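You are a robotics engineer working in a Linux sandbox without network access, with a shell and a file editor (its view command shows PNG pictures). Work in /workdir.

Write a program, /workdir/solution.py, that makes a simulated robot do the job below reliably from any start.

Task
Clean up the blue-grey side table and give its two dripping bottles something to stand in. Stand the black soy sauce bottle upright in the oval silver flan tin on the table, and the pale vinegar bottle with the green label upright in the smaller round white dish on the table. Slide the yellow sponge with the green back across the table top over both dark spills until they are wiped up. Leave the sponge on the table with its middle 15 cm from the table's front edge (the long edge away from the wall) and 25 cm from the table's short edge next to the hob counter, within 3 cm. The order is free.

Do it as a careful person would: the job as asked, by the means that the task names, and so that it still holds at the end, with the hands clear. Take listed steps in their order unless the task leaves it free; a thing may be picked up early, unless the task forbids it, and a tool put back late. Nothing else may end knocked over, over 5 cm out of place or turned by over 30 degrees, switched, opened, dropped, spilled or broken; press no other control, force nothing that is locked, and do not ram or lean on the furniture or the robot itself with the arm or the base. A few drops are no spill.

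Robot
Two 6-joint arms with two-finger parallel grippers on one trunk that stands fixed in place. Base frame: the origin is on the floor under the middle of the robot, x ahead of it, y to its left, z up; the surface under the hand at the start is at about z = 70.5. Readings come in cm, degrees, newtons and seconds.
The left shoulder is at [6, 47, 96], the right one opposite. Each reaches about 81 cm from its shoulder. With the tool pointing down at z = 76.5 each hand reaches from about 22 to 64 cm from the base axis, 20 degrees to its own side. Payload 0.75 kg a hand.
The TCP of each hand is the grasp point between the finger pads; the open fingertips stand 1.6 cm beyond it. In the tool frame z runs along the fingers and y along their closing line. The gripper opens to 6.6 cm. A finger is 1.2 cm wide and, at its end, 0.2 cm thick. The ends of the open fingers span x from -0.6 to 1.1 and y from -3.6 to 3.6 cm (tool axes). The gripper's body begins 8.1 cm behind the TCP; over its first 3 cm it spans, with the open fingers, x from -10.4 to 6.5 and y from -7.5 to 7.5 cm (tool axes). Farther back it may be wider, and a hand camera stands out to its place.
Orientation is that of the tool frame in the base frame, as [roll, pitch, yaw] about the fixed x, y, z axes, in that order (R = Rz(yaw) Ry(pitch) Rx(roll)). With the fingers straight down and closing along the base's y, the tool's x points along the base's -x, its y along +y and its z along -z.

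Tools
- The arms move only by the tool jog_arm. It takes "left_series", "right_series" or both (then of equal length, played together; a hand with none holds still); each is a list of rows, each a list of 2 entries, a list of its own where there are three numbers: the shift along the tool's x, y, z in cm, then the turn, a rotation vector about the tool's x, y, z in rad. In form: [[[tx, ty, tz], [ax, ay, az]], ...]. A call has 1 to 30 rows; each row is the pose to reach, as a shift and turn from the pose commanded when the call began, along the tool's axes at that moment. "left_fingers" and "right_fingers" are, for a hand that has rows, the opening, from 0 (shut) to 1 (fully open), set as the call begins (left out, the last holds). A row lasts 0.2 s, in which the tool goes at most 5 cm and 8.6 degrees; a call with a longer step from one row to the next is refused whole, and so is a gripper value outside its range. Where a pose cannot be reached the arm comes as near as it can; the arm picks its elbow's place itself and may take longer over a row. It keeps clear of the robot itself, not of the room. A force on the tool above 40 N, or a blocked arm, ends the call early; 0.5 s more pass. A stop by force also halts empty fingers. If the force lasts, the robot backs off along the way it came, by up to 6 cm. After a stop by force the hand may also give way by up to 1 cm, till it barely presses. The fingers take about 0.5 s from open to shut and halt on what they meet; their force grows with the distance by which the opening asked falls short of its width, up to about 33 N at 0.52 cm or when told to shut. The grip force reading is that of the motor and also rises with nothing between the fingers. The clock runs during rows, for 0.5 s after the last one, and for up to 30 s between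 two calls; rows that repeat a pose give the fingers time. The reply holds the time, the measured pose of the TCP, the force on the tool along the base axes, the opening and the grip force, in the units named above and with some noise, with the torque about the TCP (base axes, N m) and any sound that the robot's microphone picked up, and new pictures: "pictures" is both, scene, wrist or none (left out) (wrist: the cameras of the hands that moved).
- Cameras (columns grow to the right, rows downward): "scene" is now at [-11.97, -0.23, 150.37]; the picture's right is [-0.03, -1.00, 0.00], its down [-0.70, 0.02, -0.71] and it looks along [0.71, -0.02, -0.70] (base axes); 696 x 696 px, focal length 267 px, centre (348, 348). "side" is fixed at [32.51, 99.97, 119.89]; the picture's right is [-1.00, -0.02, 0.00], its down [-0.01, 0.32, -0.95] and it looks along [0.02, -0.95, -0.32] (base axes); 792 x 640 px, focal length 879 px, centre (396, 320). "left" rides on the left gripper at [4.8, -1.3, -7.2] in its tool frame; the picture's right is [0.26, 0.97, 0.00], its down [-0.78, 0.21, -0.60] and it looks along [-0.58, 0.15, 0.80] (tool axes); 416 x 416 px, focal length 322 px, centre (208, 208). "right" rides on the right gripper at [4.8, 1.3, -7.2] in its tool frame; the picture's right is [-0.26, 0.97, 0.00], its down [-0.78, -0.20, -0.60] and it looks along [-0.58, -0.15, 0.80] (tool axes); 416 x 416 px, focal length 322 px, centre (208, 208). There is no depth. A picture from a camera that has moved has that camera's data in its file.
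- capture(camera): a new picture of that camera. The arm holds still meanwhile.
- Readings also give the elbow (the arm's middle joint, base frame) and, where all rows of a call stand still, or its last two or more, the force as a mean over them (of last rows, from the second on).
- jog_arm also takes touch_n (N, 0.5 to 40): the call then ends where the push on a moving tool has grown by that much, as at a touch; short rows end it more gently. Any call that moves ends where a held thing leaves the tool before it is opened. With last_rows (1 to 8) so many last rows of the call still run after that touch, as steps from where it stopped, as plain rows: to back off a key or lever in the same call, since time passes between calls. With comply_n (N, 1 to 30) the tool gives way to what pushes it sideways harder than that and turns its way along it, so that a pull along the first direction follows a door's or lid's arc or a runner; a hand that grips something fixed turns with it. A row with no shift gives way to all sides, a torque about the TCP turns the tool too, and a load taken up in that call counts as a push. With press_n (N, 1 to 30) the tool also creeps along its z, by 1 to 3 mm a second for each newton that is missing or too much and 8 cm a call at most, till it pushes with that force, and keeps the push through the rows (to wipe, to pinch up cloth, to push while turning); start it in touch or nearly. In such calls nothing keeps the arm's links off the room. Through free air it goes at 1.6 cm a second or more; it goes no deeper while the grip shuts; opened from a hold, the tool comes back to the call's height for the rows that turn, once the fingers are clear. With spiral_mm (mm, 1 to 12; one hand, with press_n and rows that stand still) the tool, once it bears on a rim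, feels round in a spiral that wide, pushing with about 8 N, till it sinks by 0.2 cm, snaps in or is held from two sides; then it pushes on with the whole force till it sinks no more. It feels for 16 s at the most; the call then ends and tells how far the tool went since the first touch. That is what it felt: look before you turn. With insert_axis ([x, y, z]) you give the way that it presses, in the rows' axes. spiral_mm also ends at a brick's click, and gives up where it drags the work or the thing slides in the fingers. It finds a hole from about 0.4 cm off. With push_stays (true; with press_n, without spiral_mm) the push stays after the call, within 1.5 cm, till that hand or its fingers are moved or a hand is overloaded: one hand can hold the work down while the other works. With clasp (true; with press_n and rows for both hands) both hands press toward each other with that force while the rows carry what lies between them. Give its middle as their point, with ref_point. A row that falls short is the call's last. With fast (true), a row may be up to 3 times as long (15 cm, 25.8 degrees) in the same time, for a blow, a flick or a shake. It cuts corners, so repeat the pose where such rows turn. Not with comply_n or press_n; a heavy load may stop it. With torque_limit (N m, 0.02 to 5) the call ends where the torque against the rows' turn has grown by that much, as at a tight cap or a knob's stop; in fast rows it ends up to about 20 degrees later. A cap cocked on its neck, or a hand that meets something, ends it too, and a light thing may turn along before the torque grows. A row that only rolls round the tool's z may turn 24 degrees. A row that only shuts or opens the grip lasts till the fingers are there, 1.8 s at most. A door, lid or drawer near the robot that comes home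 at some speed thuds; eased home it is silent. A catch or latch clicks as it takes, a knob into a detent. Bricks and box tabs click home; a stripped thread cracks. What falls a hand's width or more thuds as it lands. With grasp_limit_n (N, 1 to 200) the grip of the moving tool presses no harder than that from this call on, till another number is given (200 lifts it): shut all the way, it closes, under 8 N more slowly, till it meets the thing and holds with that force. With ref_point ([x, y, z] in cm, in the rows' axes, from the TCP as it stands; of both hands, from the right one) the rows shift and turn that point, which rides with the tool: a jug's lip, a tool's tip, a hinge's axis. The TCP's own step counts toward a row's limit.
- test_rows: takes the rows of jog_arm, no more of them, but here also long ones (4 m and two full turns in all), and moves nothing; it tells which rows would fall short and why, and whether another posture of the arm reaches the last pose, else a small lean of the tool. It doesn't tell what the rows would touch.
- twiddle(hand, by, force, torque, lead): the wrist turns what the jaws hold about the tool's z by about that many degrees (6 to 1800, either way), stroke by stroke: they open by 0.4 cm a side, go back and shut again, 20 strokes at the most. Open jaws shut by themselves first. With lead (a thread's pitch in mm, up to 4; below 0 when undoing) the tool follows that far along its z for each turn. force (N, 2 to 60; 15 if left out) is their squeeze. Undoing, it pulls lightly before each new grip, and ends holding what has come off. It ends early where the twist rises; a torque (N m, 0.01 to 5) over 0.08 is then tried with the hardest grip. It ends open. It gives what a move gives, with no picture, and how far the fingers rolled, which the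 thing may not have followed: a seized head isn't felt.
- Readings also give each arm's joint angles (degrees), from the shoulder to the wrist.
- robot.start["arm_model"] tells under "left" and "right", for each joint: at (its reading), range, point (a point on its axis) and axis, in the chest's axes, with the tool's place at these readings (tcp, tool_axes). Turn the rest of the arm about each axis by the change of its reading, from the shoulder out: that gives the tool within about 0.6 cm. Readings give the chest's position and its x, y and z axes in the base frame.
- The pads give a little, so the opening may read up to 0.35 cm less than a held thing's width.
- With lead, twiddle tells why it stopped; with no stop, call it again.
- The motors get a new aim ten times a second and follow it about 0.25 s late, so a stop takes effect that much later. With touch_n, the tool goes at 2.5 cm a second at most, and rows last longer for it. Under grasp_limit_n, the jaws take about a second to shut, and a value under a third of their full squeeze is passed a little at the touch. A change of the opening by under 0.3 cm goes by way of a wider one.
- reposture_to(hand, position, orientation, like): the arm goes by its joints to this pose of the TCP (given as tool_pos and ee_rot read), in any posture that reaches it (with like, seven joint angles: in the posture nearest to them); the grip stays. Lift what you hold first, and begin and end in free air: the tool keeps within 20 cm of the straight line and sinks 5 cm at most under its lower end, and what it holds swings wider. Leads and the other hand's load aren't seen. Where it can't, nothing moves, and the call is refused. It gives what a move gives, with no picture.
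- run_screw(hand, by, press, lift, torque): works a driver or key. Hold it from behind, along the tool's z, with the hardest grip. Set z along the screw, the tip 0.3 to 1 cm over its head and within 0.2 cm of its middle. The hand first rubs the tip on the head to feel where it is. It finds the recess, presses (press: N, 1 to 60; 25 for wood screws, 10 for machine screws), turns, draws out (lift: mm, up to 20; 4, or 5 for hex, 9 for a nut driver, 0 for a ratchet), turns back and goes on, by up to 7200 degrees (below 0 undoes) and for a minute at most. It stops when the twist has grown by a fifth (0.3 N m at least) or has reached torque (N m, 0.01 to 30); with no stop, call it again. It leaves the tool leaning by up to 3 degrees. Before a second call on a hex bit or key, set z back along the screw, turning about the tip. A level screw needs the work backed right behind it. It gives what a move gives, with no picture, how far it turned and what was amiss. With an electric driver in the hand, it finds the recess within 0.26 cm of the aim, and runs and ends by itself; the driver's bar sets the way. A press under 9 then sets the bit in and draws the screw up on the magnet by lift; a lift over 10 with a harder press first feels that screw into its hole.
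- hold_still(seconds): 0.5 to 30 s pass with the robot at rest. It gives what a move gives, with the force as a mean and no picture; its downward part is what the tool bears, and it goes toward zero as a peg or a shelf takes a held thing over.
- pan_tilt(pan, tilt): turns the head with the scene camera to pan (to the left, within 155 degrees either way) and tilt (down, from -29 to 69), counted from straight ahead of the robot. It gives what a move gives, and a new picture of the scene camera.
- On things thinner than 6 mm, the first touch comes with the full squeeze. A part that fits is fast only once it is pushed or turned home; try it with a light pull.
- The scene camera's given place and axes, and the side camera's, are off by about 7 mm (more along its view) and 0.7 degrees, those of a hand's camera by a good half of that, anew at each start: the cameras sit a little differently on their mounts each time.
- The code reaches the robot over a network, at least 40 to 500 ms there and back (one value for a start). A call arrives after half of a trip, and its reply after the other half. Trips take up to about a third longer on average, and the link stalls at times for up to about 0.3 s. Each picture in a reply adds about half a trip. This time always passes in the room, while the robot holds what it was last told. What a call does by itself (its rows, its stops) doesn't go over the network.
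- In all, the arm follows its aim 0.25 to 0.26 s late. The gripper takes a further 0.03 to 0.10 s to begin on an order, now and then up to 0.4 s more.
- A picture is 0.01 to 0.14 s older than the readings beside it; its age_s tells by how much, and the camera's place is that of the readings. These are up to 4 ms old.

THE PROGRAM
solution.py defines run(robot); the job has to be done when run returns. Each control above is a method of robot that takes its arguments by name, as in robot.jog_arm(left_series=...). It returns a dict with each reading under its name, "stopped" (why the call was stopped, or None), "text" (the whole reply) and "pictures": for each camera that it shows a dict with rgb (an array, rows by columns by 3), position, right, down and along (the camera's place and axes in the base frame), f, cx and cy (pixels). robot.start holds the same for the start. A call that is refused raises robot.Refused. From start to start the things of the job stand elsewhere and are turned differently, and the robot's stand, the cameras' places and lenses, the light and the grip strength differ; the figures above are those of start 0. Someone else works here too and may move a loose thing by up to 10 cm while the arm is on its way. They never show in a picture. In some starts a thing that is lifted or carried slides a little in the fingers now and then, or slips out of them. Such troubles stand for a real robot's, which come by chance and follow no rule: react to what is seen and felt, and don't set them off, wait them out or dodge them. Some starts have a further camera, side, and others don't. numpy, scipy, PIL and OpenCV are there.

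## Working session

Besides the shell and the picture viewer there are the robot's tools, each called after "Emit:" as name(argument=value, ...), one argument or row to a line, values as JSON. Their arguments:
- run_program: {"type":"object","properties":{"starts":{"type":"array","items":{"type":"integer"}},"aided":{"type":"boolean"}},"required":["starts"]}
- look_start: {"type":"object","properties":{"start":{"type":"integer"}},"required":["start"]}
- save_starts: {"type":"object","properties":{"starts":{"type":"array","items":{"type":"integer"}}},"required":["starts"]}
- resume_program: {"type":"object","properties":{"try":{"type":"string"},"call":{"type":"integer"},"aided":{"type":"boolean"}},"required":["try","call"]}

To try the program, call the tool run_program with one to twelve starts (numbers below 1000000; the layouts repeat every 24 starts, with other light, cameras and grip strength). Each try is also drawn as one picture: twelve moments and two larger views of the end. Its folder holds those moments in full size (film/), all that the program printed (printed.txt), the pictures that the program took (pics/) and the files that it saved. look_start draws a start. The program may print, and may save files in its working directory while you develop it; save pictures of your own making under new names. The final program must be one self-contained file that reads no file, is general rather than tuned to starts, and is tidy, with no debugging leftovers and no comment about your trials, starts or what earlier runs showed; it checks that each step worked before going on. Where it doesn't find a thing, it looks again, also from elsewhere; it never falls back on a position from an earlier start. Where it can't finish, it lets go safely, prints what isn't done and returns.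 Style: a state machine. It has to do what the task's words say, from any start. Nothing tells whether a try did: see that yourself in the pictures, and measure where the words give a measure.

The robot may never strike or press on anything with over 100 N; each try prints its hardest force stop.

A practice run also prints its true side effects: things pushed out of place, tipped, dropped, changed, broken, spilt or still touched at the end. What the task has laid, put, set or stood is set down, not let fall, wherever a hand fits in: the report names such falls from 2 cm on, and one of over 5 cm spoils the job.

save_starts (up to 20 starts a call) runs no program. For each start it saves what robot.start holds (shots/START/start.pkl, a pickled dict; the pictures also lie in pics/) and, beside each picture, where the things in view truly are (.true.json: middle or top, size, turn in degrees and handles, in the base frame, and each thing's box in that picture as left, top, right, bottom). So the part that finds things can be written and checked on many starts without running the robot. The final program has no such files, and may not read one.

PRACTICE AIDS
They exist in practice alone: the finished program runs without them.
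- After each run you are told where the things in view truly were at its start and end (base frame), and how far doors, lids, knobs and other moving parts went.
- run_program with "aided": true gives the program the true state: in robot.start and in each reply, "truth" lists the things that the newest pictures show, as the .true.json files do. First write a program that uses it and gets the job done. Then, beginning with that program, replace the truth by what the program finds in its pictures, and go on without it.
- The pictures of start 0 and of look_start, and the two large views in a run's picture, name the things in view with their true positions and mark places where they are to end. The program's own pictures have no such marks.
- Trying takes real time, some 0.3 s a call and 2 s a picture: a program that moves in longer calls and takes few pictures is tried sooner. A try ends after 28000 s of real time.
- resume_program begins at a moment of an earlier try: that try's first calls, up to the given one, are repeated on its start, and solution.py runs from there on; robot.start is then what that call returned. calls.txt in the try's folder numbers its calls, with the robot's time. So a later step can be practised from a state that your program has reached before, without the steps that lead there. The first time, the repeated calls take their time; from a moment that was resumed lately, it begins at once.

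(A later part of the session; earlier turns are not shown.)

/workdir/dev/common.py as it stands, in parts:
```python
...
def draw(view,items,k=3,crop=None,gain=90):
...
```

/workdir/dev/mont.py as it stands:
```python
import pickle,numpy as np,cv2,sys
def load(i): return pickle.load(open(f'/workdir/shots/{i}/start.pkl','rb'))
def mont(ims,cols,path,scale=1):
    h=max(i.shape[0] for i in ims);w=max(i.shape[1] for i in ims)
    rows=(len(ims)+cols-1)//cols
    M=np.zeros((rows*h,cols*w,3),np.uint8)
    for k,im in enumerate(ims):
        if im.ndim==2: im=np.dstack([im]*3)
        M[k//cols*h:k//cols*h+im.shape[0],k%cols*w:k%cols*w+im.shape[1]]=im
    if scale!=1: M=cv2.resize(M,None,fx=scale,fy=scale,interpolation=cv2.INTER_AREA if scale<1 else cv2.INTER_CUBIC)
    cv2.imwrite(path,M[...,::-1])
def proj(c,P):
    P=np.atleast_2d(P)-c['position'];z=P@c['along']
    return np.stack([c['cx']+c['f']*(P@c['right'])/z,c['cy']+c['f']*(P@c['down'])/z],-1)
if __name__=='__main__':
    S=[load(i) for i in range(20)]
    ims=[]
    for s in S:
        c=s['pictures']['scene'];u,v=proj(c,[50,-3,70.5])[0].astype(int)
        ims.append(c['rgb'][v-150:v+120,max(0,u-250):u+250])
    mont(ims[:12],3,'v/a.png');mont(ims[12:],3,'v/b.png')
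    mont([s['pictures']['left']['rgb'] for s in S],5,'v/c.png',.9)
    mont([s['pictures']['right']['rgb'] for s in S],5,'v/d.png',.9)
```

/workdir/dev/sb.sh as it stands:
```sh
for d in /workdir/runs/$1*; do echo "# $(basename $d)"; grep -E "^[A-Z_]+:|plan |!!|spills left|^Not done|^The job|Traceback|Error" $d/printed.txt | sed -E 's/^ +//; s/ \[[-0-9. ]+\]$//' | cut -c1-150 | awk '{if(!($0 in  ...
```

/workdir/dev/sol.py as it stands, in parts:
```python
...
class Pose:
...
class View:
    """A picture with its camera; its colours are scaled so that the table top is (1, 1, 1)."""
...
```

Emit:
run_program(
  starts=[33,34,36,40,25,29],
  aided=true,
)

```text
start 33: the program ran to its end; ended at 197 s after 130 calls; force stops 1, the hardest at 40 N; side effects: none; picture: runs/008_start33/film.png
truly, at the start (base frame, cm): soy sauce bottle middle [41.8, -0.8, 81.5], turned -177.0 degrees; flan mould middle [60.6, -1.6, 72.3], turned 7.0 degrees; cane vinegar bottle middle [45.0, -27.4, 81.5], turned -50.0 degrees; dipping dish middle [57.7, -18.7, 71.7], turned 51.0 degrees; sponge middle [61.6, 21.8, 72.1]; side table top top [63.0, 0.0, 70.5], turned 180.0 degrees
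truly, at the end (base frame, cm): soy sauce bottle middle [60.8, -1.5, 81.9], turned 173.0 degrees; flan mould middle [60.6, -1.6, 72.3], turned 8.0 degrees; cane vinegar bottle middle [57.8, -18.6, 82.5], turned -49.0 degrees; dipping dish middle [57.8, -18.7, 71.7], turned 51.0 degrees; sponge middle [46.8, 29.5, 72.1]; side table top top [63.0, 0.0, 70.5], turned 180.0 degrees
oot [ 59.05 -18.8    4.44]
   117 fit <genexpr> 1.00 0.96 [ 59.24 -18.71  74.94] [-0.3  0.4  0. ] from [ 59.05 -18.8   74.94]
   117 survey caddy [81.6 36.3] dish [ 58.7 -18.8] soy [62.1 -1.4] z0.4 lean 0.2 spare bottle [ 71.7 -30.5] sponge [47.8 30.2] 103 tin [61.6 -1.4] 17 vinegar [ 59.2 -18.7] z4.4 lean 0.3 {'tin': 0.42, 'dish': 1.0} mark [48.2 30.4] []
   118 r t 182.0 at [ 59.34 -18.63  95.14] miss [ 0.   -0.03  0.02] [ 0.   0.2 -0.2] F [21.7, 8.6, -5.9] w 2.45 33.3 j [-0.3 26.7  6.8]
   119 fit held_cap 1.00 0.95 [ 58.74 -18.85  96.34] [ 1.   0.5 -0. ] from [ 58.77 -18.84  96.33]
      cap in hand [-0.31  0.07 -1.34] foot [ 58.7  -18.81   4.51]
   120 fit <genexpr> 1.00 0.96 [ 58.77 -18.75  75.01] [ 0.2 -0.1 -0. ] from [ 58.7  -18.81  75.01]
   120 survey caddy [81.6 36.3] dish [ 58.7 -18.8] soy [62.1 -1.4] z0.4 lean 0.2 spare bottle [ 71.7 -30.5] sponge [47.8 30.2] 103 tin [61.6 -1.4] 17 vinegar [ 58.8 -18.7] z4.5 lean 0.3 {'tin': 0.42, 'dish': 1.0} mark [48.2 30.4] []
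== stand_bottle 120 t 182.0 real 652
   121 r t 184.0 at [ 59.38 -18.41  93.46] miss [0.03 0.18 0.14] [ 0.3 -0.   0.3] F [0.8, 1.0, 2.4] w 2.45 33.1 j [ 0.8 23.8  5.5]
   122 r t 185.2 at [ 59.32 -18.68  93.12] miss [-0.03 -0.09 -0.2 ] [-0.1  0.  -0.1] F [12.8, 7.1, -2.5] w 2.45 32.3 j [-0.4 23.5  6.5]
   123 r t 186.4 at [ 59.32 -18.64  93.24] miss [-0.03 -0.05 -0.08] [ 0.1  0.2 -0.1] F [0.5, -1.5, -9.2] w 2.45 32.8 j [ 0.  23.8  6.3]
   124 r t 187.5 at [ 59.28 -18.58  92.6 ] miss [-0.07  0.01  0.08] [ 0.  -0.4  0.2] F [0.5, 0.1, 2.7] w 2.45 32.5 j [ 0.  22.1  6. ]
   125 r t 188.9 at [ 59.43 -18.64  91.81] miss [ 0.08 -0.05  0.09] [ 0.4 -0.4 -0.1] F [1.3, 0.8, 2.4] w 2.45 33.1 j [-0.1 20.4  6.4]
   126 r t 190.3 at [ 59.59 -18.54  91.69] miss [0.24 0.05 0.77] [ 0.5 -1.5  0.3] F [1.8, 2.1, 6.6] w 2.45 32.4 j [-0.1 19.   5.9]
   127 fit held_cap 1.00 0.95 [ 58.96 -18.79  92.87] [ 0.9  0.5 -0. ] from [ 58.96 -18.8   92.85]
      cap in hand [-0.32  0.08 -1.36] foot [ 59.49 -18.6    1.06]
   128 grip 1 6.57 0.0 [ 59.59 -18.55  91.66]
== look 128 t 191.9 real 679
   129 r t 196.9 at [ 31.57 -37.44 107.87] miss [-0.08 -0.22 -0.16] [-0.8  0.6 -0.1] F [12.4, 5.2, 4.0] w 6.57 0.1 j [-0.6 92.7  0.1]
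   130 survey caddy [81.6 36.4] dish [ 58.7 -18.8] soy [62.1 -1.4] z0.4 lean 0.2 spare bottle [ 71.7 -30.5] sponge [47.8 30.2] 103 tin [61.5 -1.4] 17 vinegar [ 59.  -18.6] z1.0 lean 0.4 {'tin': 0.42, 'dish': 1.0} mark [48.2 30.4] []
== choose 130 t 196.9 real 691
The job is done.
real 691 cpu 11

start 34: the program ran to its end; ended at 165 s after 86 calls; force stops 0; side effects: none; picture: runs/008_start34/film.png
truly, at the start (base frame, cm): soy sauce bottle middle [29.1, -8.4, 81.5], turned 19.0 degrees; flan mould middle [59.5, 2.4, 72.3], turned 25.0 degrees; cane vinegar bottle middle [29.7, -26.9, 81.5], turned 5.0 degrees; dipping dish middle [47.4, -15.3, 71.7], turned 153.0 degrees; sponge middle [41.6, 1.5, 72.1]; side table top top [53.0, -5.0, 70.5], turned -180.0 degrees; fish sauce bottle middle [60.0, -35.0, 80.0], turned -180.0 degrees
truly, at the end (base frame, cm): soy sauce bottle middle [59.7, 2.5, 81.9], turned 45.0 degrees; flan mould middle [59.5, 2.4, 72.3], turned 25.0 degrees; cane vinegar bottle middle [47.2, -15.4, 82.5], turned 2.0 degrees; dipping dish middle [47.2, -15.5, 71.7], turned 154.0 degrees; sponge middle [37.2, 25.6, 72.1]; side table top top [53.0, -5.0, 70.5], turned -180.0 degrees; fish sauce bottle middle [60.0, -35.0, 80.0], turned -180.0 degrees
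 mark [36.1 24.7] []
   73 r t 146.5 at [ 46.46 -16.07  95.11] miss [ 0.09 -0.11 -0.1 ] [ 0.2  0.4 -0.2] F [-14.5, -9.9, -6.2] w 2.49 32.7 j [ 1.2 19.2 -4. ]
   74 fit held_cap 1.00 0.91 [ 46.1  -16.3   96.31] [ 0.6  0.4 -0. ] from [ 46.1  -16.32  96.32]
      cap in hand [-0.44  0.02 -1.1 ] foot [ 45.97 -16.24   4.49]
   75 fit <genexpr> 1.00 0.96 [ 46.52 -16.71  74.99] [-0.1 -0.6  0. ] from [ 45.97 -16.24  74.99]
   75 survey caddy [69.8 29.5] dish [ 46.  -16.2] soy [58.9  1.5] z0.4 lean 0.5 spare bottle [ 58.7 -36.2] sponge [36.7 25.3] 141 tin [58.5  1.4] 26 vinegar [ 46.5 -16.7] z4.5 lean 0.3 {'tin': 1.0, 'dish': 1.0} mark [36.1 24.7] []
   76 r t 149.4 at [ 46.5  -16.02  95.19] miss [ 0.14 -0.04 -0.02] [ 0.2 -0.3 -0.4] F [-0.1, -0.7, -7.8] w 2.49 32.8 j [-0.6 19.2 -1.4]
   77 fit held_cap 1.00 0.83 [ 46.1  -16.29  96.37] [ 1.3  1.  -0. ] from [ 46.14 -16.27  96.35]
      cap in hand [-0.41  0.03 -1.15] foot [ 46.22 -16.23   4.54]
   78 fit <genexpr> 1.00 0.96 [ 46.2  -16.08  75.04] [0.4 0.2 0. ] from [ 46.22 -16.23  75.04]
   78 survey caddy [69.8 29.5] dish [ 46.  -16.2] soy [58.9  1.5] z0.4 lean 0.4 spare bottle [ 58.7 -36.2] sponge [36.7 25.3] 141 tin [58.5  1.4] 26 vinegar [ 46.2 -16.1] z4.5 lean 0.6 {'tin': 1.0, 'dish': 1.0} mark [36.1 24.7] []
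== stand_bottle 78 t 149.4 real 481
   79 r t 152.6 at [ 46.46 -16.04  93.28] miss [ 0.06 -0.08 -0.12] [ 0.3 -0.  -0.3] F [1.6, 0.0, 2.6] w 2.49 33.0 j [ 0.2 16.3 -2.9]
   80 r t 154.1 at [ 46.46 -16.02  92.49] miss [ 0.06 -0.06 -0.11] [-0.3  0.1  0.2] F [0.6, 0.8, 1.4] w 2.49 32.8 j [ 0.3 15.7 -3.6]
   81 r t 155.5 at [ 46.38 -16.04  91.91] miss [-0.02 -0.08  0.11] [-0.1 -0.1  0.2] F [3.5, 2.4, 3.5] w 2.49 33.0 j [ 0.5 14.1 -3.7]
   82 r t 157.3 at [ 46.5  -15.93  91.68] miss [0.1  0.03 0.68] [ 0.4 -0.7  0.1] F [3.8, 1.2, 7.3] w 2.49 33.0 j [ 0.2 12.7 -3.3]
   83 fit held_cap 1.00 0.87 [ 46.08 -16.2   92.89] [ 0.8  0.7 -0. ] from [ 46.11 -16.19  92.85]
      cap in hand [-0.41  0.04 -1.19] foot [ 46.38 -16.07   1.06]
   84 grip 1 6.6 0.1 [ 46.33 -16.13  91.4 ]
== look 84 t 159.6 real 506
   85 r t 164.7 at [ 29.45 -38.68 108.26] miss [-0.21  0.08  0.06] [-0.2  0.5 -0.2] F [11.0, 4.6, 5.9] w 6.6 0.0 j [ 0.  92.8  0.4]
   86 survey caddy [69.8 29.5] dish [ 46.  -16.2] soy [58.9  1.5] z0.4 lean 0.5 spare bottle [ 58.7 -36.2] sponge [36.7 25.3] 141 tin [58.5  1.4] 26 vinegar [ 45.9 -16.4] z1.0 lean 1.0 {'tin': 1.0, 'dish': 1.0} mark [36.1 24.7] []
== choose 86 t 164.7 real 520
The job is done.
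real 520 cpu 8

start 36: the program ran to its end; ended at 151 s after 97 calls; force stops 0; side effects: none; picture: runs/008_start36/film.png
truly, at the start (base frame, cm): soy sauce bottle middle [36.3, -9.1, 81.5], turned -158.0 degrees; flan mould middle [67.7, -16.1, 72.3], turned 139.0 degrees; cane vinegar bottle middle [45.4, -34.1, 81.5], turned 139.0 degrees; dipping dish middle [58.5, -34.8, 71.7], turned 125.0 degrees; sponge middle [63.1, 10.9, 72.1]; side table top top [63.0, -10.0, 70.5], turned 180.0 degrees
truly, at the end (base frame, cm): soy sauce bottle middle [67.7, -16.2, 81.9], turned 178.0 degrees; flan mould middle [67.7, -16.1, 72.3], turned 139.0 degrees; cane vinegar bottle middle [58.6, -34.9, 82.5], turned 134.0 degrees; dipping dish middle [58.5, -34.8, 71.7], turned 124.0 degrees; sponge middle [47.8, 21.0, 72.1]; side table top top [63.0, -10.0, 70.5], turned 180.0 degrees
34.54  95.68] miss [ 0.19 -0.05  0.35] [ 0.2 -0.3 -0.4] F [1.2, -0.2, -15.7] w 2.5 23.3 j [-0.2 16.8 -9.6]
== carry_bottle 84 t 135.6 real 480
   85 fit held_cap 1.00 0.95 [ 46.96 -34.81  96.71] [ 0.3  0.1 -0. ] from [ 46.98 -34.8   96.71]
      cap in hand [-0.2   0.04 -1.15] foot [ 46.72 -34.52   4.89]
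   86 fit <genexpr> 1.00 0.95 [ 47.03 -33.92  75.39] [ 0.8 -0.7  0. ] from [ 46.72 -34.52  75.39]
   86 survey caddy [82.5 25.6] dish [ 60.5 -35.3] soy [ 70.2 -16.5] z0.4 lean 0.3 spare bottle [ 72.5 -40.9] sponge [49.9 21.6] 68 tin [ 69.6 -16.4] 131 vinegar [ 47.  -33.9] z4.9 lean 1.6 {'tin': 1.0, 'dish': 0.77} mark [49.1 20.5] []
   87 r t 138.7 at [ 61.12 -35.01  95.29] miss [ 0.08  0.07 -0.05] [0.5 0.4 0.1] F [-16.5, -2.8, -6.2] w 2.5 23.2 j [  1.2  24.8 -12.7]
   88 fit held_cap 1.00 0.93 [ 60.35 -35.23  96.39] [0.8 0.2 0. ] from [ 60.5  -35.2   96.32]
      cap in hand [-0.13  0.08 -1.3 ] foot [ 60.19 -35.03   4.56]
   89 fit <genexpr> 1.00 0.89 [ 60.52 -35.36  75.06] [-0.8 -0.  -0. ] from [ 60.19 -35.03  75.06]
   89 survey caddy [82.5 25.6] dish [ 60.5 -35.3] soy [ 70.2 -16.5] z0.4 lean 0.5 spare bottle [ 72.5 -40.9] sponge [49.9 21.6] 67 tin [ 69.6 -16.4] 131 vinegar [ 60.5 -35.4] z4.6 lean 0.5 {'tin': 1.0, 'dish': 0.77} mark [49.1 20.5] []
== stand_bottle 89 t 138.7 real 494
   90 r t 140.8 at [ 61.27 -35.21  93.46] miss [ 0.08 -0.17 -0.01] [-0.1  0.  -0.4] F [3.0, 0.3, 2.8] w 2.5 22.9 j [-0.7 20.8 -9.9]
   91 r t 142.2 at [ 61.19 -35.06  92.65] miss [-0.   -0.02 -0.02] [-0.2  0.4  0.1] F [2.9, 0.3, 3.7] w 2.5 22.9 j [  0.   19.9 -11. ]
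   92 r t 143.3 at [ 61.15 -35.04  91.86] miss [-0.04 -0.   -0.01] [-0.2  0.4  0.1] F [4.0, 0.7, 3.1] w 2.5 23.4 j [ -0.1  18.6 -10.8]
   93 r t 144.5 at [ 61.37 -34.99  91.82] miss [0.18 0.05 0.75] [ 0.3 -0.3 -0.6] F [0.1, -1.4, 7.2] w 2.5 22.7 j [-0.9 17.4 -9.2]
   94 fit held_cap 1.00 0.93 [ 60.72 -35.19  92.85] [0.2 0.  0. ] from [ 60.57 -35.22  92.88]
      cap in hand [-0.22  0.04 -1.17] foot [ 60.79 -35.06   1.02]
   95 grip 1 6.6 0.0 [ 61.24 -34.91  91.65]
== look 95 t 146.0 real 514
   96 r t 150.8 at [ 33.09 -40.04 107.61] miss [-0.16 -0.06 -0.06] [-0.6  1.3 -0. ] F [10.9, 2.8, 4.8] w 6.6 0.0 j [-0.1 93.4  0.3]
   97 survey caddy [82.5 25.6] dish [ 60.5 -35.3] soy [ 70.2 -16.5] z0.4 lean 0.4 spare bottle [ 72.5 -40.9] sponge [49.9 21.6] 67 tin [ 69.6 -16.4] 131 vinegar [ 60.1 -35.4] z1.0 lean 2.2 {'tin': 1.0, 'dish': 0.77} mark [49.1 20.5] []
== choose 97 t 150.8 real 526
The job is done.
real 526 cpu 8

start 40: the program ran to its end; ended at 160 s after 91 calls; force stops 0; side effects: none; picture: runs/008_start40/film.png
truly, at the start (base frame, cm): soy sauce bottle middle [39.7, -5.8, 81.5], turned -114.0 degrees; flan mould middle [54.0, -1.8, 72.3], turned -100.0 degrees; cane vinegar bottle middle [41.3, -22.6, 81.5], turned -6.0 degrees; dipping dish middle [69.5, -19.2, 71.7], turned -110.0 degrees; sponge middle [62.2, 16.6, 72.1]; side table top top [63.0, -5.0, 70.5], turned 180.0 degrees
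truly, at the end (base frame, cm): soy sauce bottle middle [54.1, -1.8, 81.9], turned -119.0 degrees; flan mould middle [54.0, -1.8, 72.3], turned -100.0 degrees; cane vinegar bottle middle [69.5, -19.3, 82.6], turned -17.0 degrees; dipping dish middle [69.6, -19.3, 71.7], turned -110.0 degrees; sponge middle [47.4, 23.8, 72.1]; side table top top [63.0, -5.0, 70.5], turned 180.0 degrees
536
   78 fit held_cap 1.00 0.66 [ 41.34 -23.1   96.46] [0.2 0.2 0. ] from [ 41.38 -23.09  96.48]
      cap in hand [-0.44  0.03 -0.82] foot [ 41.53 -22.72   4.64]
   79 fit <genexpr> 0.84 0.99 [ 41.65 -22.36  75.14] [ 0.4  0.2 -0. ] from [ 41.53 -22.72  75.14]
   79 survey caddy [80.8 29.8] dish [ 69.9 -19.6] soy [54.9 -1.9] z0.4 lean 1.1 spare bottle [ 70.5 -35.6] sponge [48.1 23.9] 172 tin [54.3 -1.9] 75 vinegar [ 41.7 -22.4] z4.6 lean 1.5 {'tin': 0.77, 'dish': 1.0} mark [47.8 25.1] []
   80 r t 143.6 at [ 70.57 -19.33  95.97] miss [0.05 0.04 0.31] [ 0.  -0.3  0.1] F [-20.0, -9.7, -1.7] w 2.49 29.0 j [-0.2 -8.7 -2.7]
   81 fit held_cap 1.00 0.70 [ 69.95 -19.59  96.6 ] [-0.3 -0.1 -0. ] from [ 69.94 -19.59  96.59]
      cap in hand [-0.45  0.02 -0.81] foot [ 70.03 -19.54   4.77]
   82 fit <genexpr> 0.79 1.00 [ 69.83 -19.6   75.27] [ 0.5  0.8 -0. ] from [ 70.03 -19.54  75.27]
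   82 survey caddy [80.8 29.8] dish [ 69.9 -19.6] soy [54.9 -1.9] z0.4 lean 1.1 spare bottle [ 70.5 -35.6] sponge [48.1 23.9] 172 tin [54.3 -1.9] 75 vinegar [ 69.8 -19.6] z4.8 lean 0.9 {'tin': 0.77, 'dish': 1.0} mark [47.8 25.1] []
== stand_bottle 82 t 143.6 real 555
   83 r t 146.1 at [ 70.64 -19.56  93.98] miss [ 0.12 -0.19  0.13] [ 0.2 -0.2 -0.2] F [1.2, 0.3, 1.7] w 2.49 29.5 j [ -0.2 -12.1  -3.2]
   84 r t 147.4 at [ 70.51 -19.42  93.75] miss [-0.01 -0.05 -0.1 ] [-0.3  0.3  0.1] F [-4.8, -4.0, -6.8] w 2.49 29.1 j [ -0.2 -11.5  -3.6]
   85 r t 148.7 at [ 70.51 -19.25  93.27] miss [-0.01  0.12  0.22] [ 0.3 -0.1 -0.1] F [2.1, 0.8, 2.2] w 2.49 29.5 j [  0.6 -12.8  -3.9]
   86 r t 150.2 at [ 70.53 -19.37  92.46] miss [0.01 0.   0.21] [-0.1 -0.2  0.1] F [1.9, -0.3, 2.8] w 2.49 29.4 j [ -0.3 -13.8  -3.5]
   87 r t 151.7 at [ 70.58 -19.3   92.24] miss [0.06 0.07 0.79] [ 0.4 -0.7  0.1] F [-8.4, -3.8, 5.1] w 2.49 29.1 j [ -0.2 -15.   -3.3]
   88 fit held_cap 1.00 0.64 [ 69.97 -19.55  92.86] [-0.2 -0.1  0. ] from [ 69.94 -19.55  92.84]
      cap in hand [-0.47  0.   -0.79] foot [ 70.21 -19.37   1.04]
   89 grip 1 6.58 0.1 [ 70.56 -19.32  92.1 ]
== look 89 t 153.4 real 579
   90 r t 159.3 at [ 31.62 -39.6  108.24] miss [-0.16 -0.11 -0.11] [-0.4  0.8 -0.3] F [11.7, 5.2, 3.2] w 6.58 0.0 j [-0.1 92.9  0.2]
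   91 survey caddy [80.8 30. ] dish [ 69.9 -19.6] soy [54.9 -1.9] z0.4 lean 1.1 spare bottle [ 70.5 -35.5] sponge [48.1 23.9] 172 tin [54.3 -1.9] 75 vinegar [ 70.2 -19.5] z1.0 lean 1.2 {'tin': 0.77, 'dish': 1.0} mark [47.8 25.1] []
== choose 91 t 159.3 real 593
The job is done.
real 593 cpu 7

start 25: the program ran to its end; ended at 130 s after 84 calls; force stops 0; side effects: none; picture: runs/008_start25/film.png
truly, at the start (base frame, cm): soy sauce bottle middle [36.8, -5.0, 81.5], turned -128.0 degrees; flan mould middle [61.1, -5.3, 72.3], turned -9.0 degrees; cane vinegar bottle middle [41.0, -28.7, 81.5], turned -37.0 degrees; dipping dish middle [55.4, -22.8, 71.7], turned -102.0 degrees; sponge middle [54.1, 8.9, 72.1]; side table top top [63.0, -5.0, 70.5], turned 180.0 degrees; fish sauce bottle middle [70.0, -35.0, 80.0], turned 180.0 degrees
truly, at the end (base frame, cm): soy sauce bottle middle [61.1, -5.1, 81.9], turned -144.0 degrees; flan mould middle [61.1, -5.3, 72.3], turned -9.0 degrees; cane vinegar bottle middle [55.4, -22.7, 82.5], turned -41.0 degrees; dipping dish middle [55.2, -22.7, 71.7], turned -103.0 degrees; sponge middle [46.7, 24.9, 72.1]; side table top top [63.0, -5.0, 70.5], turned 180.0 degrees
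t [ 41.51 -28.69  95.46] miss [ 0.22 -0.04  0.1 ] [-0.1 -0.4 -0. ] F [0.8, 0.0, -17.0] w 2.5 32.7 j [-0.6 13.   1.8]
== carry_bottle 71 t 113.3 real 448
   72 fit held_cap 1.00 1.00 [ 41.1  -28.8   96.48] [ 0.4  0.2 -0. ] from [ 41.27 -28.8   96.45]
      cap in hand [-0.41  0.02 -0.99] foot [ 41.24 -28.67   4.66]
   73 fit <genexpr> 1.00 0.93 [ 41.52 -29.04  75.16] [-1.2 -1.   0. ] from [ 41.24 -28.67  75.16]
   73 survey caddy [79.7 30.1] dish [ 55.4 -23. ] soy [61.4 -5.2] z0.4 lean 0.7 spare bottle [ 70.2 -35.2] sponge [46.6 24.9] 172 tin [61.  -5.4] 170 vinegar [ 41.5 -29. ] z4.7 lean 1.6 {'tin': 0.91, 'dish': 1.0} mark [46.8 25.1] []
   74 r t 116.8 at [ 55.58 -22.85  95.44] miss [-0.16  0.07  0.11] [ 0.5  0.2 -0.1] F [-17.1, -7.8, -5.4] w 2.5 32.9 j [ 0.8 22.4  3. ]
   75 fit held_cap 1.00 1.00 [ 55.21 -22.97  96.46] [ 1.5  0.7 -0. ] from [ 55.2  -22.97  96.44]
      cap in hand [-0.41  0.02 -0.99] foot [ 55.13 -22.76   4.63]
   76 fit <genexpr> 1.00 0.93 [ 55.31 -22.78  75.13] [-0.  -0.6  0. ] from [ 55.13 -22.76  75.13]
   76 survey caddy [79.7 30.1] dish [ 55.4 -23. ] soy [61.4 -5.2] z0.4 lean 0.7 spare bottle [ 70.2 -35.2] sponge [46.6 24.9] 172 tin [61.  -5.4] 170 vinegar [ 55.3 -22.8] z4.6 lean 0.7 {'tin': 0.91, 'dish': 1.0} mark [46.8 25.1] []
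== stand_bottle 76 t 116.8 real 460
   77 r t 119.0 at [ 55.79 -22.88  93.44] miss [ 0.07  0.03 -0.07] [-0.3 -0.4  0.8] F [3.1, 2.7, 3.3] w 2.5 33.6 j [ 0.8 19.8  2. ]
   78 r t 120.1 at [ 55.74 -22.92  92.7 ] miss [ 0.02 -0.01 -0.01] [ 0.1  0.  -0.1] F [1.2, 0.8, 2.1] w 2.5 32.9 j [ 0.1 18.9  3.7]
   79 r t 121.5 at [ 55.78 -22.91  91.92] miss [0.06 0.   0.01] [ 0.1 -0.2  0.1] F [2.4, -0.8, 2.5] w 2.5 33.3 j [-0.1 17.5  3.8]
   80 r t 122.9 at [ 56.03 -22.79  91.85] miss [0.31 0.12 0.74] [ 0.2 -0.9  0. ] F [2.0, 0.0, 8.2] w 2.5 33.0 j [-0.5 16.4  4. ]
   81 fit held_cap 1.00 1.00 [ 55.63 -22.93  92.92] [ 1.4  0.7 -0. ] from [ 55.64 -22.93  92.88]
      cap in hand [-0.43  0.03 -1.03] foot [ 55.98 -22.83   1.1 ]
   82 grip 1 6.59 0.1 [ 55.9  -22.79  91.79]
== look 82 t 124.5 real 475
   83 r t 129.4 at [ 30.24 -37.61 108.23] miss [-0.01 -0.3  -0.02] [-0.9  0.3 -0.7] F [11.3, 6.0, 5.6] w 6.59 0.1 j [-0.7 92.8  0.7]
   84 survey caddy [79.6 30.1] dish [ 55.4 -23. ] soy [61.5 -5.2] z0.4 lean 0.7 spare bottle [ 70.2 -35.3] sponge [46.6 24.9] 172 tin [61.  -5.4] 170 vinegar [ 55.3 -22.9] z1.0 lean 1.3 {'tin': 0.91, 'dish': 1.0} mark [46.8 25.1] []
== choose 84 t 129.4 real 483
The job is done.
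real 483 cpu 7

start 29: the program ran to its end; ended at 172 s after 108 calls; force stops 0; side effects: none; picture: runs/008_start29/film.png
truly, at the start (base frame, cm): soy sauce bottle middle [31.7, -9.1, 81.5], turned 105.0 degrees; flan mould middle [51.8, -9.7, 72.3], turned -55.0 degrees; cane vinegar bottle middle [40.5, -41.2, 81.5], turned 70.0 degrees; dipping dish middle [62.6, -28.9, 71.7], turned -73.0 degrees; sponge middle [51.4, 10.1, 72.1]; side table top top [58.0, -10.0, 70.5], turned 180.0 degrees
truly, at the end (base frame, cm): soy sauce bottle middle [52.4, -10.3, 81.9], turned 83.0 degrees; flan mould middle [51.8, -9.7, 72.3], turned -55.0 degrees; cane vinegar bottle middle [62.7, -28.7, 82.5], turned 79.0 degrees; dipping dish middle [62.5, -28.9, 71.7], turned -73.0 degrees; sponge middle [41.8, 19.9, 72.1]; side table top top [58.0, -10.0, 70.5], turned 180.0 degrees
6] []
   95 r t 155.2 at [ 65.45 -28.32  95.19] miss [ 0.05 -0.03  0.1 ] [-0.1 -0.2 -0.3] F [-20.6, -6.7, -6.4] w 2.44 33.3 j [-0.8 30.8 -2.3]
   96 fit held_cap 1.00 0.97 [ 64.72 -28.5   96.45] [1.4 0.4 0. ] from [ 64.78 -28.49  96.42]
      cap in hand [-0.22  0.08 -1.47] foot [ 64.84 -28.54   4.63]
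   97 fit <genexpr> 1.00 0.95 [ 65.21 -28.43  75.13] [ 0.1  0.2 -0. ] from [ 64.84 -28.54  75.13]
   97 survey caddy [77.6 26.1] dish [ 64.7 -28.5] soy [54.7 -9.9] z0.4 lean 1.2 spare bottle [ 67.3 -39.8] sponge [43.7 20.5] 147 tin [53.7 -9.3] 123 vinegar [ 65.2 -28.4] z4.6 lean 0.1 {'tin': 0.91, 'dish': 1.0} mark [44.1 20.6] []
   98 r t 157.6 at [ 65.41 -28.28  95.09] miss [-0.06  0.01  0.03] [-0.  -0.1 -0.2] F [22.9, 7.6, -6.3] w 2.44 32.7 j [-0.4 30.1 -2.9]
   99 fit held_cap 1.00 0.97 [ 64.68 -28.51  96.36] [ 1.2  0.4 -0. ] from [ 64.69 -28.5   96.36]
      cap in hand [-0.22  0.08 -1.47] foot [ 64.74 -28.51   4.54]
   100 fit <genexpr> 1.00 0.95 [ 64.73 -28.48  75.04] [ 0.3  0.2 -0. ] from [ 64.74 -28.51  75.04]
   100 survey caddy [77.6 26.1] dish [ 64.7 -28.5] soy [54.7 -9.9] z0.4 lean 1.2 spare bottle [ 67.3 -39.8] sponge [43.7 20.5] 147 tin [53.7 -9.3] 123 vinegar [ 64.7 -28.5] z4.5 lean 0.3 {'tin': 0.91, 'dish': 1.0} mark [44.1 20.6] []
== stand_bottle 100 t 157.6 real 559
   101 r t 160.0 at [ 65.47 -28.24  93.37] miss [-0.    0.04  0.11] [ 0.4 -0.1  0. ] F [3.5, 0.8, 2.4] w 2.44 32.8 j [ 0.6 27.2 -4.4]
   102 r t 161.5 at [ 65.55 -28.41  92.48] miss [ 0.08 -0.13  0.02] [-0.5  0.   0. ] F [1.8, 1.1, 2.7] w 2.44 33.2 j [-0.7 26.5 -3.8]
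   103 r t 163.0 at [ 65.52 -28.35  91.76] miss [ 0.05 -0.07  0.1 ] [ 0.2  0.3 -0.4] F [1.0, 0.3, 2.0] w 2.44 33.0 j [-0.2 25.4 -3.3]
   104 r t 164.6 at [ 65.72 -28.25  91.58] miss [0.25 0.03 0.72] [ 0.3 -0.6 -0.1] F [4.4, 1.7, 7.0] w 2.44 32.7 j [ 0.  24.  -3.9]
   105 fit held_cap 1.00 0.97 [ 65.01 -28.44  92.88] [0.6 0.2 0. ] from [ 64.99 -28.45  92.85]
      cap in hand [-0.25  0.09 -1.48] foot [ 65.26 -28.34   1.06]
   106 grip 1 6.6 0.0 [ 65.61 -28.28  91.45]
== look 106 t 166.4 real 582
   107 r t 171.5 at [ 33.06 -38.13 107.7 ] miss [ 0.1   0.05 -0.02] [-0.5  0.6 -0.5] F [12.8, 3.4, 4.5] w 6.6 0.1 j [-0.3 92.8  0.7]
   108 survey caddy [77.6 26.1] dish [ 64.7 -28.5] soy [54.7 -9.9] z0.4 lean 1.2 spare bottle [ 67.3 -39.8] sponge [43.7 20.5] 147 tin [53.7 -9.3] 123 vinegar [ 64.8 -28.6] z1.0 lean 0.9 {'tin': 0.91, 'dish': 1.0} mark [44.1 20.6] []
== choose 108 t 171.5 real 594
The job is done.
real 594 cpu 9
```

```bash
cd /workdir/dev; sh sb.sh 008; grep -n -B14 -A12 "was stopped" ../runs/008_start33/printed.txt | grep -v "survey\|fit " | cut -c1-220
```

```text
# 008_start25
  plan soy right 18
  plan sponge left 90
  spills left 0 film [0.06, 0.13]
  plan vinegar right 48
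  The job is done.
# 008_start29
  plan soy right 48 x2
  TAKE_BOTTLE: the right arm was stopped: stopped in row 1 (right hand): the held thing left the tool; the commanded pose is now the measured one
  plan sponge left 90
  spills left 0 film [0.05, 0.11]
  plan vinegar right 48
  The job is done.
# 008_start33
  plan soy right 10 x2
  TAKE_BOTTLE: the hand's camera does not show the cap between the fingers
  CARRY_BOTTLE: the right arm was stopped: stopped in row 3 (right hand): the force on the tool passed its limit at 40 N (the readings are from after th
  plan soy left 10
  plan sponge left 90
  spills left 0 film [0.06, 0.13]
  plan vinegar right 48
  The job is done.
# 008_start34
  plan soy left 18
  plan sponge left 90
  spills left 0 film [0.02, 0.09]
  plan vinegar right 48
  The job is done.
# 008_start36
  plan soy right 10
  plan sponge left 90
  spills left 1 film [0.21, 0.1]
  spills left 0 film [0.03, 0.05]
  plan vinegar right 48
  The job is done.
# 008_start40
  plan soy right 32
  plan sponge left 90
  spills left 1 film [0.19, 0.06]
  spills left 0 film [0.01, 0.03]
  plan vinegar right 18
  The job is done.
64-      cap in hand [-0.64 -0.03 -0.65] foot [42.59 -0.74  0.01]
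65-   27 r t 43.0 at [42.81 -0.24 96.12] miss [-0.1   0.05  0.54] [ 0.4 -0.4  0.1] F [-0.2, 0.2, -16.2] w 2.49 32.7 j [  0.  -37.4   2.3]
66-   28 r t 44.2 at [42.96 -0.2  95.88] miss [0.05 0.09 0.3 ] [ 0.3 -0.2  0.2] F [-9.3, -10.7, 0.7] w 2.49 33.1 j [ -0.4 -37.4   2.7]
67-== carry_bottle 28 t 44.2 real 163
69-      cap in hand [-0.65 -0.03 -0.64] foot [42.81 -0.5   4.75]
72-   31 r t 48.2 at [62.21 -1.09 95.47] miss [-0.08  0.06 -0.1 ] [-0.1 -0.2 -0.1] F [-19.5, -15.3, -0.1] w 2.49 32.7 j [  0.4 -18.    1.6]
74-      cap in hand [-0.62 -0.02 -0.66] foot [61.94 -1.42  4.33]
77-   34 r t 50.5 at [62.16 -1.05 94.22] miss [-0.14  0.09 -1.38] [-0.9  0.6  0.2] F [3.9, 1.2, -1.9] w 2.49 33.1 j [ -0.1 -17.6   2.6]
78:CARRY_BOTTLE: the right arm was stopped: stopped in row 3 (right hand): the force on the tool passed its limit at 40 N (the readings are from after the stop); the commanded pose is now the measured one
79-== recover 34 t 50.5 real 188
80-   35 r t 52.1 at [62.07 -1.11 93.79] miss [-0.09 -0.06 -1.79] [-0.9  1.1  0.1] F [12.3, 7.7, -24.3] w 2.49 32.8 j [ -0.2 -16.1   2.6]
81-   36 r t 54.7 at [58.7   9.86 96.73] miss [ 0.11 -0.03  1.13] [ 1.2 -0.2 -0.2] F [-22.3, -24.7, -1.6] w 2.49 33.0 j [ 1.2 -7.3  2.3]
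82-   37 r t 56.5 at [58.64  9.94 93.05] miss [0.05 0.05 0.45] [ 0.3 -0.5  0.1] F [-6.1, -3.9, 2.1] w 2.49 32.9 j [ -0.9 -10.4   3.5]
83-   38 r t 58.1 at [58.62  9.94 92.11] miss [0.03 0.05 0.31] [ 1.   0.2 -0.2] F [-6.0, -7.7, 1.2] w 2.49 32.7 j [  0.6 -11.4   3.1]
84-   39 r t 59.5 at [58.65  9.95 91.77] miss [0.06 0.06 0.77] [ 0.7 -0.6  0. ] F [-10.4, -8.2, 2.7] w 2.49 32.8 j [  0.4 -12.2   2.5]
85-   40 r t 61.1 at [58.65  9.94 91.15] miss [0.06 0.05 0.95] [ 0.9 -0.7  0. ] F [-21.7, -21.2, 4.4] w 2.49 33.4 j [  0.5 -13.    2.5]
86-   41 r t 62.9 at [58.75 10.09 91.13] miss [0.16 0.2  1.73] [ 1.1 -1.  -0.1] F [-16.8, -18.3, 6.3] w 2.49 32.8 j [  1.1 -13.1   1.8]
87-   42 grip 1 6.59 0.1 [58.74 10.09 91.12]
88-== look 42 t 64.2 real 236
89-   43 r t 70.5 at [ 29.81 -37.04 108.79] miss [-0.43 -0.3   0.31] [ 0.1 -0.2 -0.1] F [12.6, 5.8, 4.7] w 6.59 0.0 j [ 0.  92.9 -0.2]
```

```bash
cd /workdir/dev; sed -n '7,38p' ../runs/008_start33/printed.txt | grep -v "survey" | cut -c1-130; grep -n -B6 -A7 "was stopped" ../runs/008_start29/printed.txt | grep -v "fit " | cut -c1-200; for d in ../runs/008*; do echo $d; grep -E "plan|  error" $d/printed.txt | sed 's/ \+/ /g; s/mount.*//; s/error//' | tr '\n' ';'; echo; done
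```

```text
== take_bottle 5 t 8.9 real 33
   6 r t 12.9 at [ 38.82  -5.34 102.71] miss [-0.01  0.01  0.21] [ 0.   0.2 -0.3] F [-10.6, -13.8, -3.9] w 6.59 0.1 j [ 0.  53.4  
   8 fit <genexpr> 1.00 1.00 [41.16 -2.04 91.59] [ 0.9  1.2 -0. ] from [41.59 -1.54 90.63]
   8 fit <genexpr> 1.00 1.00 [41.15 -2.06 91.61] [0.9 1.2 0. ] from [40.97 -2.24 91.79]
   8 fit <genexpr> 1.00 1.00 [41.17 -2.03 91.56] [0.9 1.2 0. ] from [42.22 -0.84 89.46]
   8 fit <genexpr> 1.00 1.00 [41.14 -2.07 91.63] [ 0.9  1.2 -0. ] from [40.34 -2.95 92.96]
   8 fit <genexpr> 1.00 1.00 [41.19 -2.01 91.54] [0.9 1.1 0. ] from [42.84 -0.14 88.29]
      error [1.19 1.62 0.24] [-1.5  0.   0. ] mount 0.85
   9 r t 16.8 at [37.22 -7.3  90.52] miss [-0.07 -0.    0.3 ] [ 0.1 -0.3 -0.1] F [2.5, 2.9, 6.6] w 6.59 0.1 j [ -0.2 -57.5   1.4]
   11 fit <genexpr> 1.00 1.00 [44.52 -1.24 90.46] [ 0.5  0.7 -0. ] from [44.14 -1.67 90.55]
   11 fit <genexpr> 1.00 1.00 [44.47 -1.28 90.44] [ 0.5  0.6 -0. ] from [43.06 -2.65 90.21]
   11 fit <genexpr> 1.00 1.00 [44.57 -1.19 90.47] [ 0.5  0.7 -0. ] from [45.23 -0.69 90.89]
   11 fit <genexpr> 1.00 1.00 [44.41 -1.33 90.42] [0.5 0.6 0. ] from [41.97 -3.62 89.88]
   11 fit <genexpr> 1.00 1.00 [44.62 -1.15 90.49] [0.5 0.6 0. ] from [46.32  0.28 91.23]
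      error [-0.75  2.26  1.58] [-2.3 -0.  -0. ] mount 0.85
   12 r t 20.4 at [42.92 -0.63 90.77] miss [ 0.11 -0.3  -0.32] [-0.3  0.6 -0.6] F [-9.1, -11.0, 5.4] w 6.59 0.1 j [  0.5 -45.1   2
   13 fit <genexpr> 1.00 0.41 [42.92  0.4  94.04] [-0.4 -0.5 -0. ] from [41.98 -0.52 92.39]
   13 fit <genexpr> 1.00 0.43 [42.75  0.28 93.87] [-1.2 -1.5  0. ] from [41.15 -1.43 91.53]
   13 fit <genexpr> 1.00 0.41 [43.01  0.5  94.16] [-0.5 -0.6  0. ] from [42.8   0.38 93.25]
   13 fit <genexpr> 1.00 0.18 [40.85 -1.27 92.02] [0.6 0.8 0. ] from [40.32 -2.33 90.66]
   13 fit <genexpr> 1.00 0.41 [43.19  0.69 94.38] [-0.3 -0.3  0. ] from [43.63  1.28 94.12]
      error [-0.14  2.19  1.02] [-2.3 -0.  -0. ] mount 0.85
TAKE_BOTTLE: the hand's camera does not show the cap between the fingers
== look 13 t 20.4 real 78
   14 r t 26.5 at [ 30.49 -35.89 108.46] miss [ 0.24  0.04 -0.06] [-0.2 -0.3  0.4] F [-8.6, -1.6, -5.2] w 6.59 0.0 j [-0.3 91.9 -0
== choose 15 t 26.5 real 100
   plan soy right 10 [61.9 -1.5 70.5]
== take_bottle 15 t 26.5 real 100
   16 r t 30.5 at [ 38.73  -5.34 102.34] miss [-0.1   0.01 -0.16] [ 0.3  0.1 -0.1] F [-10.0, -13.8, -2.9] w 6.59 0.1 j [ 0.1 52.2 
31-   14 r t 22.5 at [33.48 -8.53 90.77] miss [ 0.04 -0.04 -0.04] [-0.4 -0.4  0.2] F [-6.2, -11.2, -0.3] w 6.6 0.0 j [-3.   7.3 -1.2]
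32-   15 grip 0 2.46 33.1 [33.46 -8.5  90.77]
34-      cap in hand [-0.16  0.08 -1.27] foot [33.35 -8.72  0.05]
35-   17 r t 26.3 at [33.65 -8.15 96.31] miss [0.11 0.24 1.04] [ 1.2 -0.9 -0.1] F [1.1, 0.0, -9.9] w 0.0 25.8 j [-0.6 15.7 -3.8]
36-   18 r t 27.2 at [33.67 -8.16 96.36] miss [0.13 0.23 1.09] [ 1.3 -1.1 -0.1] F [-1.0, -1.8, -1.1] w 0.0 25.2 j [-0.8 15.8 -3.7]
37:TAKE_BOTTLE: the right arm was stopped: stopped in row 1 (right hand): the held thing left the tool; the commanded pose is now the measured one
38-== recover 18 t 27.2 real 103
39-   19 grip 1 6.6 0.0 [33.63 -8.15 96.35]
40-== look 19 t 28.7 real 108
41-   20 r t 33.4 at [ 31.92 -37.42 107.74] miss [-0.31  0.26 -0.11] [0.7 1.  0.6] F [-8.8, -1.6, -9.7] w 6.6 0.0 j [ 1.  92.7 -0.6]
42-   22 survey caddy [77.6 26.1] dish [ 64.7 -28.5] soy [34.  -7.9] z0.0 lean 0.8 spare bottle [ 67.3 -39.8] sponge [53.5 10.6] 144 tin [53.7 -9.3] 123 vinegar [ 42.4 -40.8] z0.0 lean 1.0 {'tin': 0.9
43-== choose 22 t 34.4 real 129
44-   plan soy right 48 [53.72 -9.28 70.5 ]
../runs/008_start25
 plan soy right 18 [61.01 -5.39 70.5 ];  [0.52 1.57 0.37] [-0.8 0. -0. ] ;  [-0.92 1.83 1.73] [-0.6 0. 0. ] ;  [-1.14 1.3 1.4 ] [-0.8 -0. -0. ] ; plan sponge left 90 [46.77 25.07 70.5 ];  [ 0.61 0.42 -0.36] [-0.9 2.2 6.2] ; plan vinegar right 48 [ 55.4 -23.03 70.5 ];  [1.01 0.45 0.5 ] [-0.7 0. 0. ] ;  [0.31 0.98 0.97] [-1.7 0. 0. ] ;  [-0.01 0.7 0.7 ] [-1. 0. 0.] ;
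../runs/008_start29
 plan soy right 48 [53.72 -9.28 70.5 ];  [1.64 0.95 0.04] [1. 0. 0.] ;  [2.26 0.66 0.31] [ 2.1 -0. 0. ] ;  [1.83 0.43 0.4 ] [ 2.5 -0. 0. ] ; plan soy right 48 [53.72 -9.28 70.5 ];  [1.7 0.94 0.01] [1.2 0. 0. ] ;  [2.29 0.64 0.28] [ 2. -0. 0.] ;  [1.78 0.43 0.42] [ 2.6 -0. 0. ] ; plan sponge left 90 [44.09 20.62 70.5 ];  [ 2.22 0.42 -0.22] [-1.1 -1.1 5.5] ; plan vinegar right 48 [ 64.75 -28.51 70.5 ];  [ 2.18 0.38 -0.05] [1.4 0. 0. ] ;  [ 2.2 -0.15 0.31] [ 2.2 0. -0. ] ;  [1.89 0.05 0.28] [ 2.6 -0. 0. ] ;
../runs/008_start33
 plan soy right 10 [61.89 -1.49 70.5 ];  [1.19 1.62 0.24] [-1.5 0. 0. ] ;  [-0.75 2.26 1.58] [-2.3 -0. -0. ] ;  [-0.14 2.19 1.02] [-2.3 -0. -0. ] ; plan soy right 10 [61.9 -1.5 70.5];  [1.17 1.65 0.24] [-1.5 0. -0. ] ;  [-0.76 2.25 1.57] [-2.7 -0. -0. ] ;  [-0.92 1.51 0.99] [-2.3 0. 0. ] ; plan soy left 10 [61.74 -1.4 70.5 ];  [ 1.71 0.13 -0.22] [-1.5 0. -0. ] ;  [2.27 1.42 0.45] [-3.1 -0. -0. ] ;  [1.94 1.07 0.41] [-3.9 -0.1 -0. ] ; plan sponge left 90 [48.17 30.44 70.5 ];  [ 1.74 0.72 -0.08] [-2.3 0.2 3.4] ; plan vinegar right 48 [ 58.72 -18.8 70.5 ];  [1.61 0.57 0.25] [-1.7 0. -0. ] ;  [1.05 1.3 0.74] [-3. 0. 0.] ;  [0.61 0.95 0.57] [-2.8 0. 0. ] ;
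../runs/008_start34
 plan soy left 18 [58.53 1.41 70.5 ];  [-0.6 -1.2 -0.31] [-1.3 -0. 0. ] ;  [ 0.87 -0.28 0.55] [-2.3 0. 0. ] ;  [ 0.2 -0.32 0.51] [-3.7 0. -0. ] ; plan sponge left 90 [36.09 24.74 70.5 ];  [-0.61 -0.64 -0.29] [-1.8 -0.9 2.7] ; plan vinegar right 48 [ 46.07 -16.24 70.5 ];  [-0.94 0.55 0.55] [ 1. -0. -0.] ;  [-0.82 -0.09 1.03] [ 2. 0. -0.] ;  [-0.87 -0.64 0.73] [ 2.4 0.1 -0. ] ;
../runs/008_start36
 plan soy right 10 [ 69.6 -16.42 70.5 ];  [ 1.92 0.3 -0.04] [3.4 0. 0. ] ;  [ 6.2 -2.65 0.62] [3.4 0. 0. ] ;  [ 6.48 -3. 0.81] [ 4. -0.1 0. ] ;  [ 4.88 -2.67 0.67] [ 5. -0.2 0. ] ; plan sponge left 90 [49.07 20.55 70.5 ];  [ 2.46 -0.52 0.17] [ 1.1 -1.5 -1.2] ; plan vinegar right 48 [ 60.46 -35.27 70.5 ];  [ 2.24 -0.34 -0.28] [ 3.5 0. -0. ] ;  [ 2.98 -2.33 -0.02] [ 6.4 -0.1 0. ] ;  [ 2.45 -2.14 0.15] [ 7.2 -0.1 0. ] ;
../runs/008_start40
 plan soy right 32 [54.35 -1.93 70.5 ];  [0.79 0.55 0.15] [ 1.1 0. -0. ] ;  [ 1.99 -0.37 0.73] [ 1.3 -0. 0. ] ;  [ 1.38 -0.58 0.68] [ 1.4 -0. 0. ] ; plan sponge left 90 [47.8 25.12 70.5 ];  [ 1.39 0.03 -0.09] [-2.6 -1. 4. ] ; plan vinegar right 18 [ 69.87 -19.6 70.5 ];  [0.78 0.32 0.1 ] [1.5 0. 0. ] ;  [ 1.69 -1.68 0.96] [ 0.8 0. -0. ] ;  [ 1.05 -1.37 0.8 ] [ 1.7 -0. 0. ] ;
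```

```bash
cd /workdir/dev; grep -h "fit <genexpr>" ../runs/008*/printed.txt | awk '{k=FILENAME $1; if($1!=p){if(p)printf "%s:%s ",p,m; m=0}; p=$1; if($5>m)m=$5}' | tr ' ' '\n' | awk -F: '$2<0.85' | tr '\n' ' '; python - <<'E'
from common import *
ims=[]
for st,i in((33,8),(33,13),(33,23),(25,13),(34,13),(36,16)):
    d='/workdir/runs/008_start%d'%st;L=pickle.load(open(d+'/log.pkl','rb'));N=[x for x in pickle.load(open(d+'/notes.pkl','rb')) if x[1]==i][0]
    n,k,r=L[i];pic=r['pictures'][k['camera']];v=View(pic,Pose(*N[2]),View(L[0][2]['pictures'][k['camera']]).white)
    v.rgb=(np.float32(pic['rgb'])/255)**.6*255/90;ims.append(draw(v,[(partial(cap_outline,0),Pose(*N[5]))],1))
mont(ims,3,'/workdir/v/a.png',.9)
E
```

```text
13:0.84 13:0.43 23:0.66 53:0.68 13:0.77 16:0.72 
```

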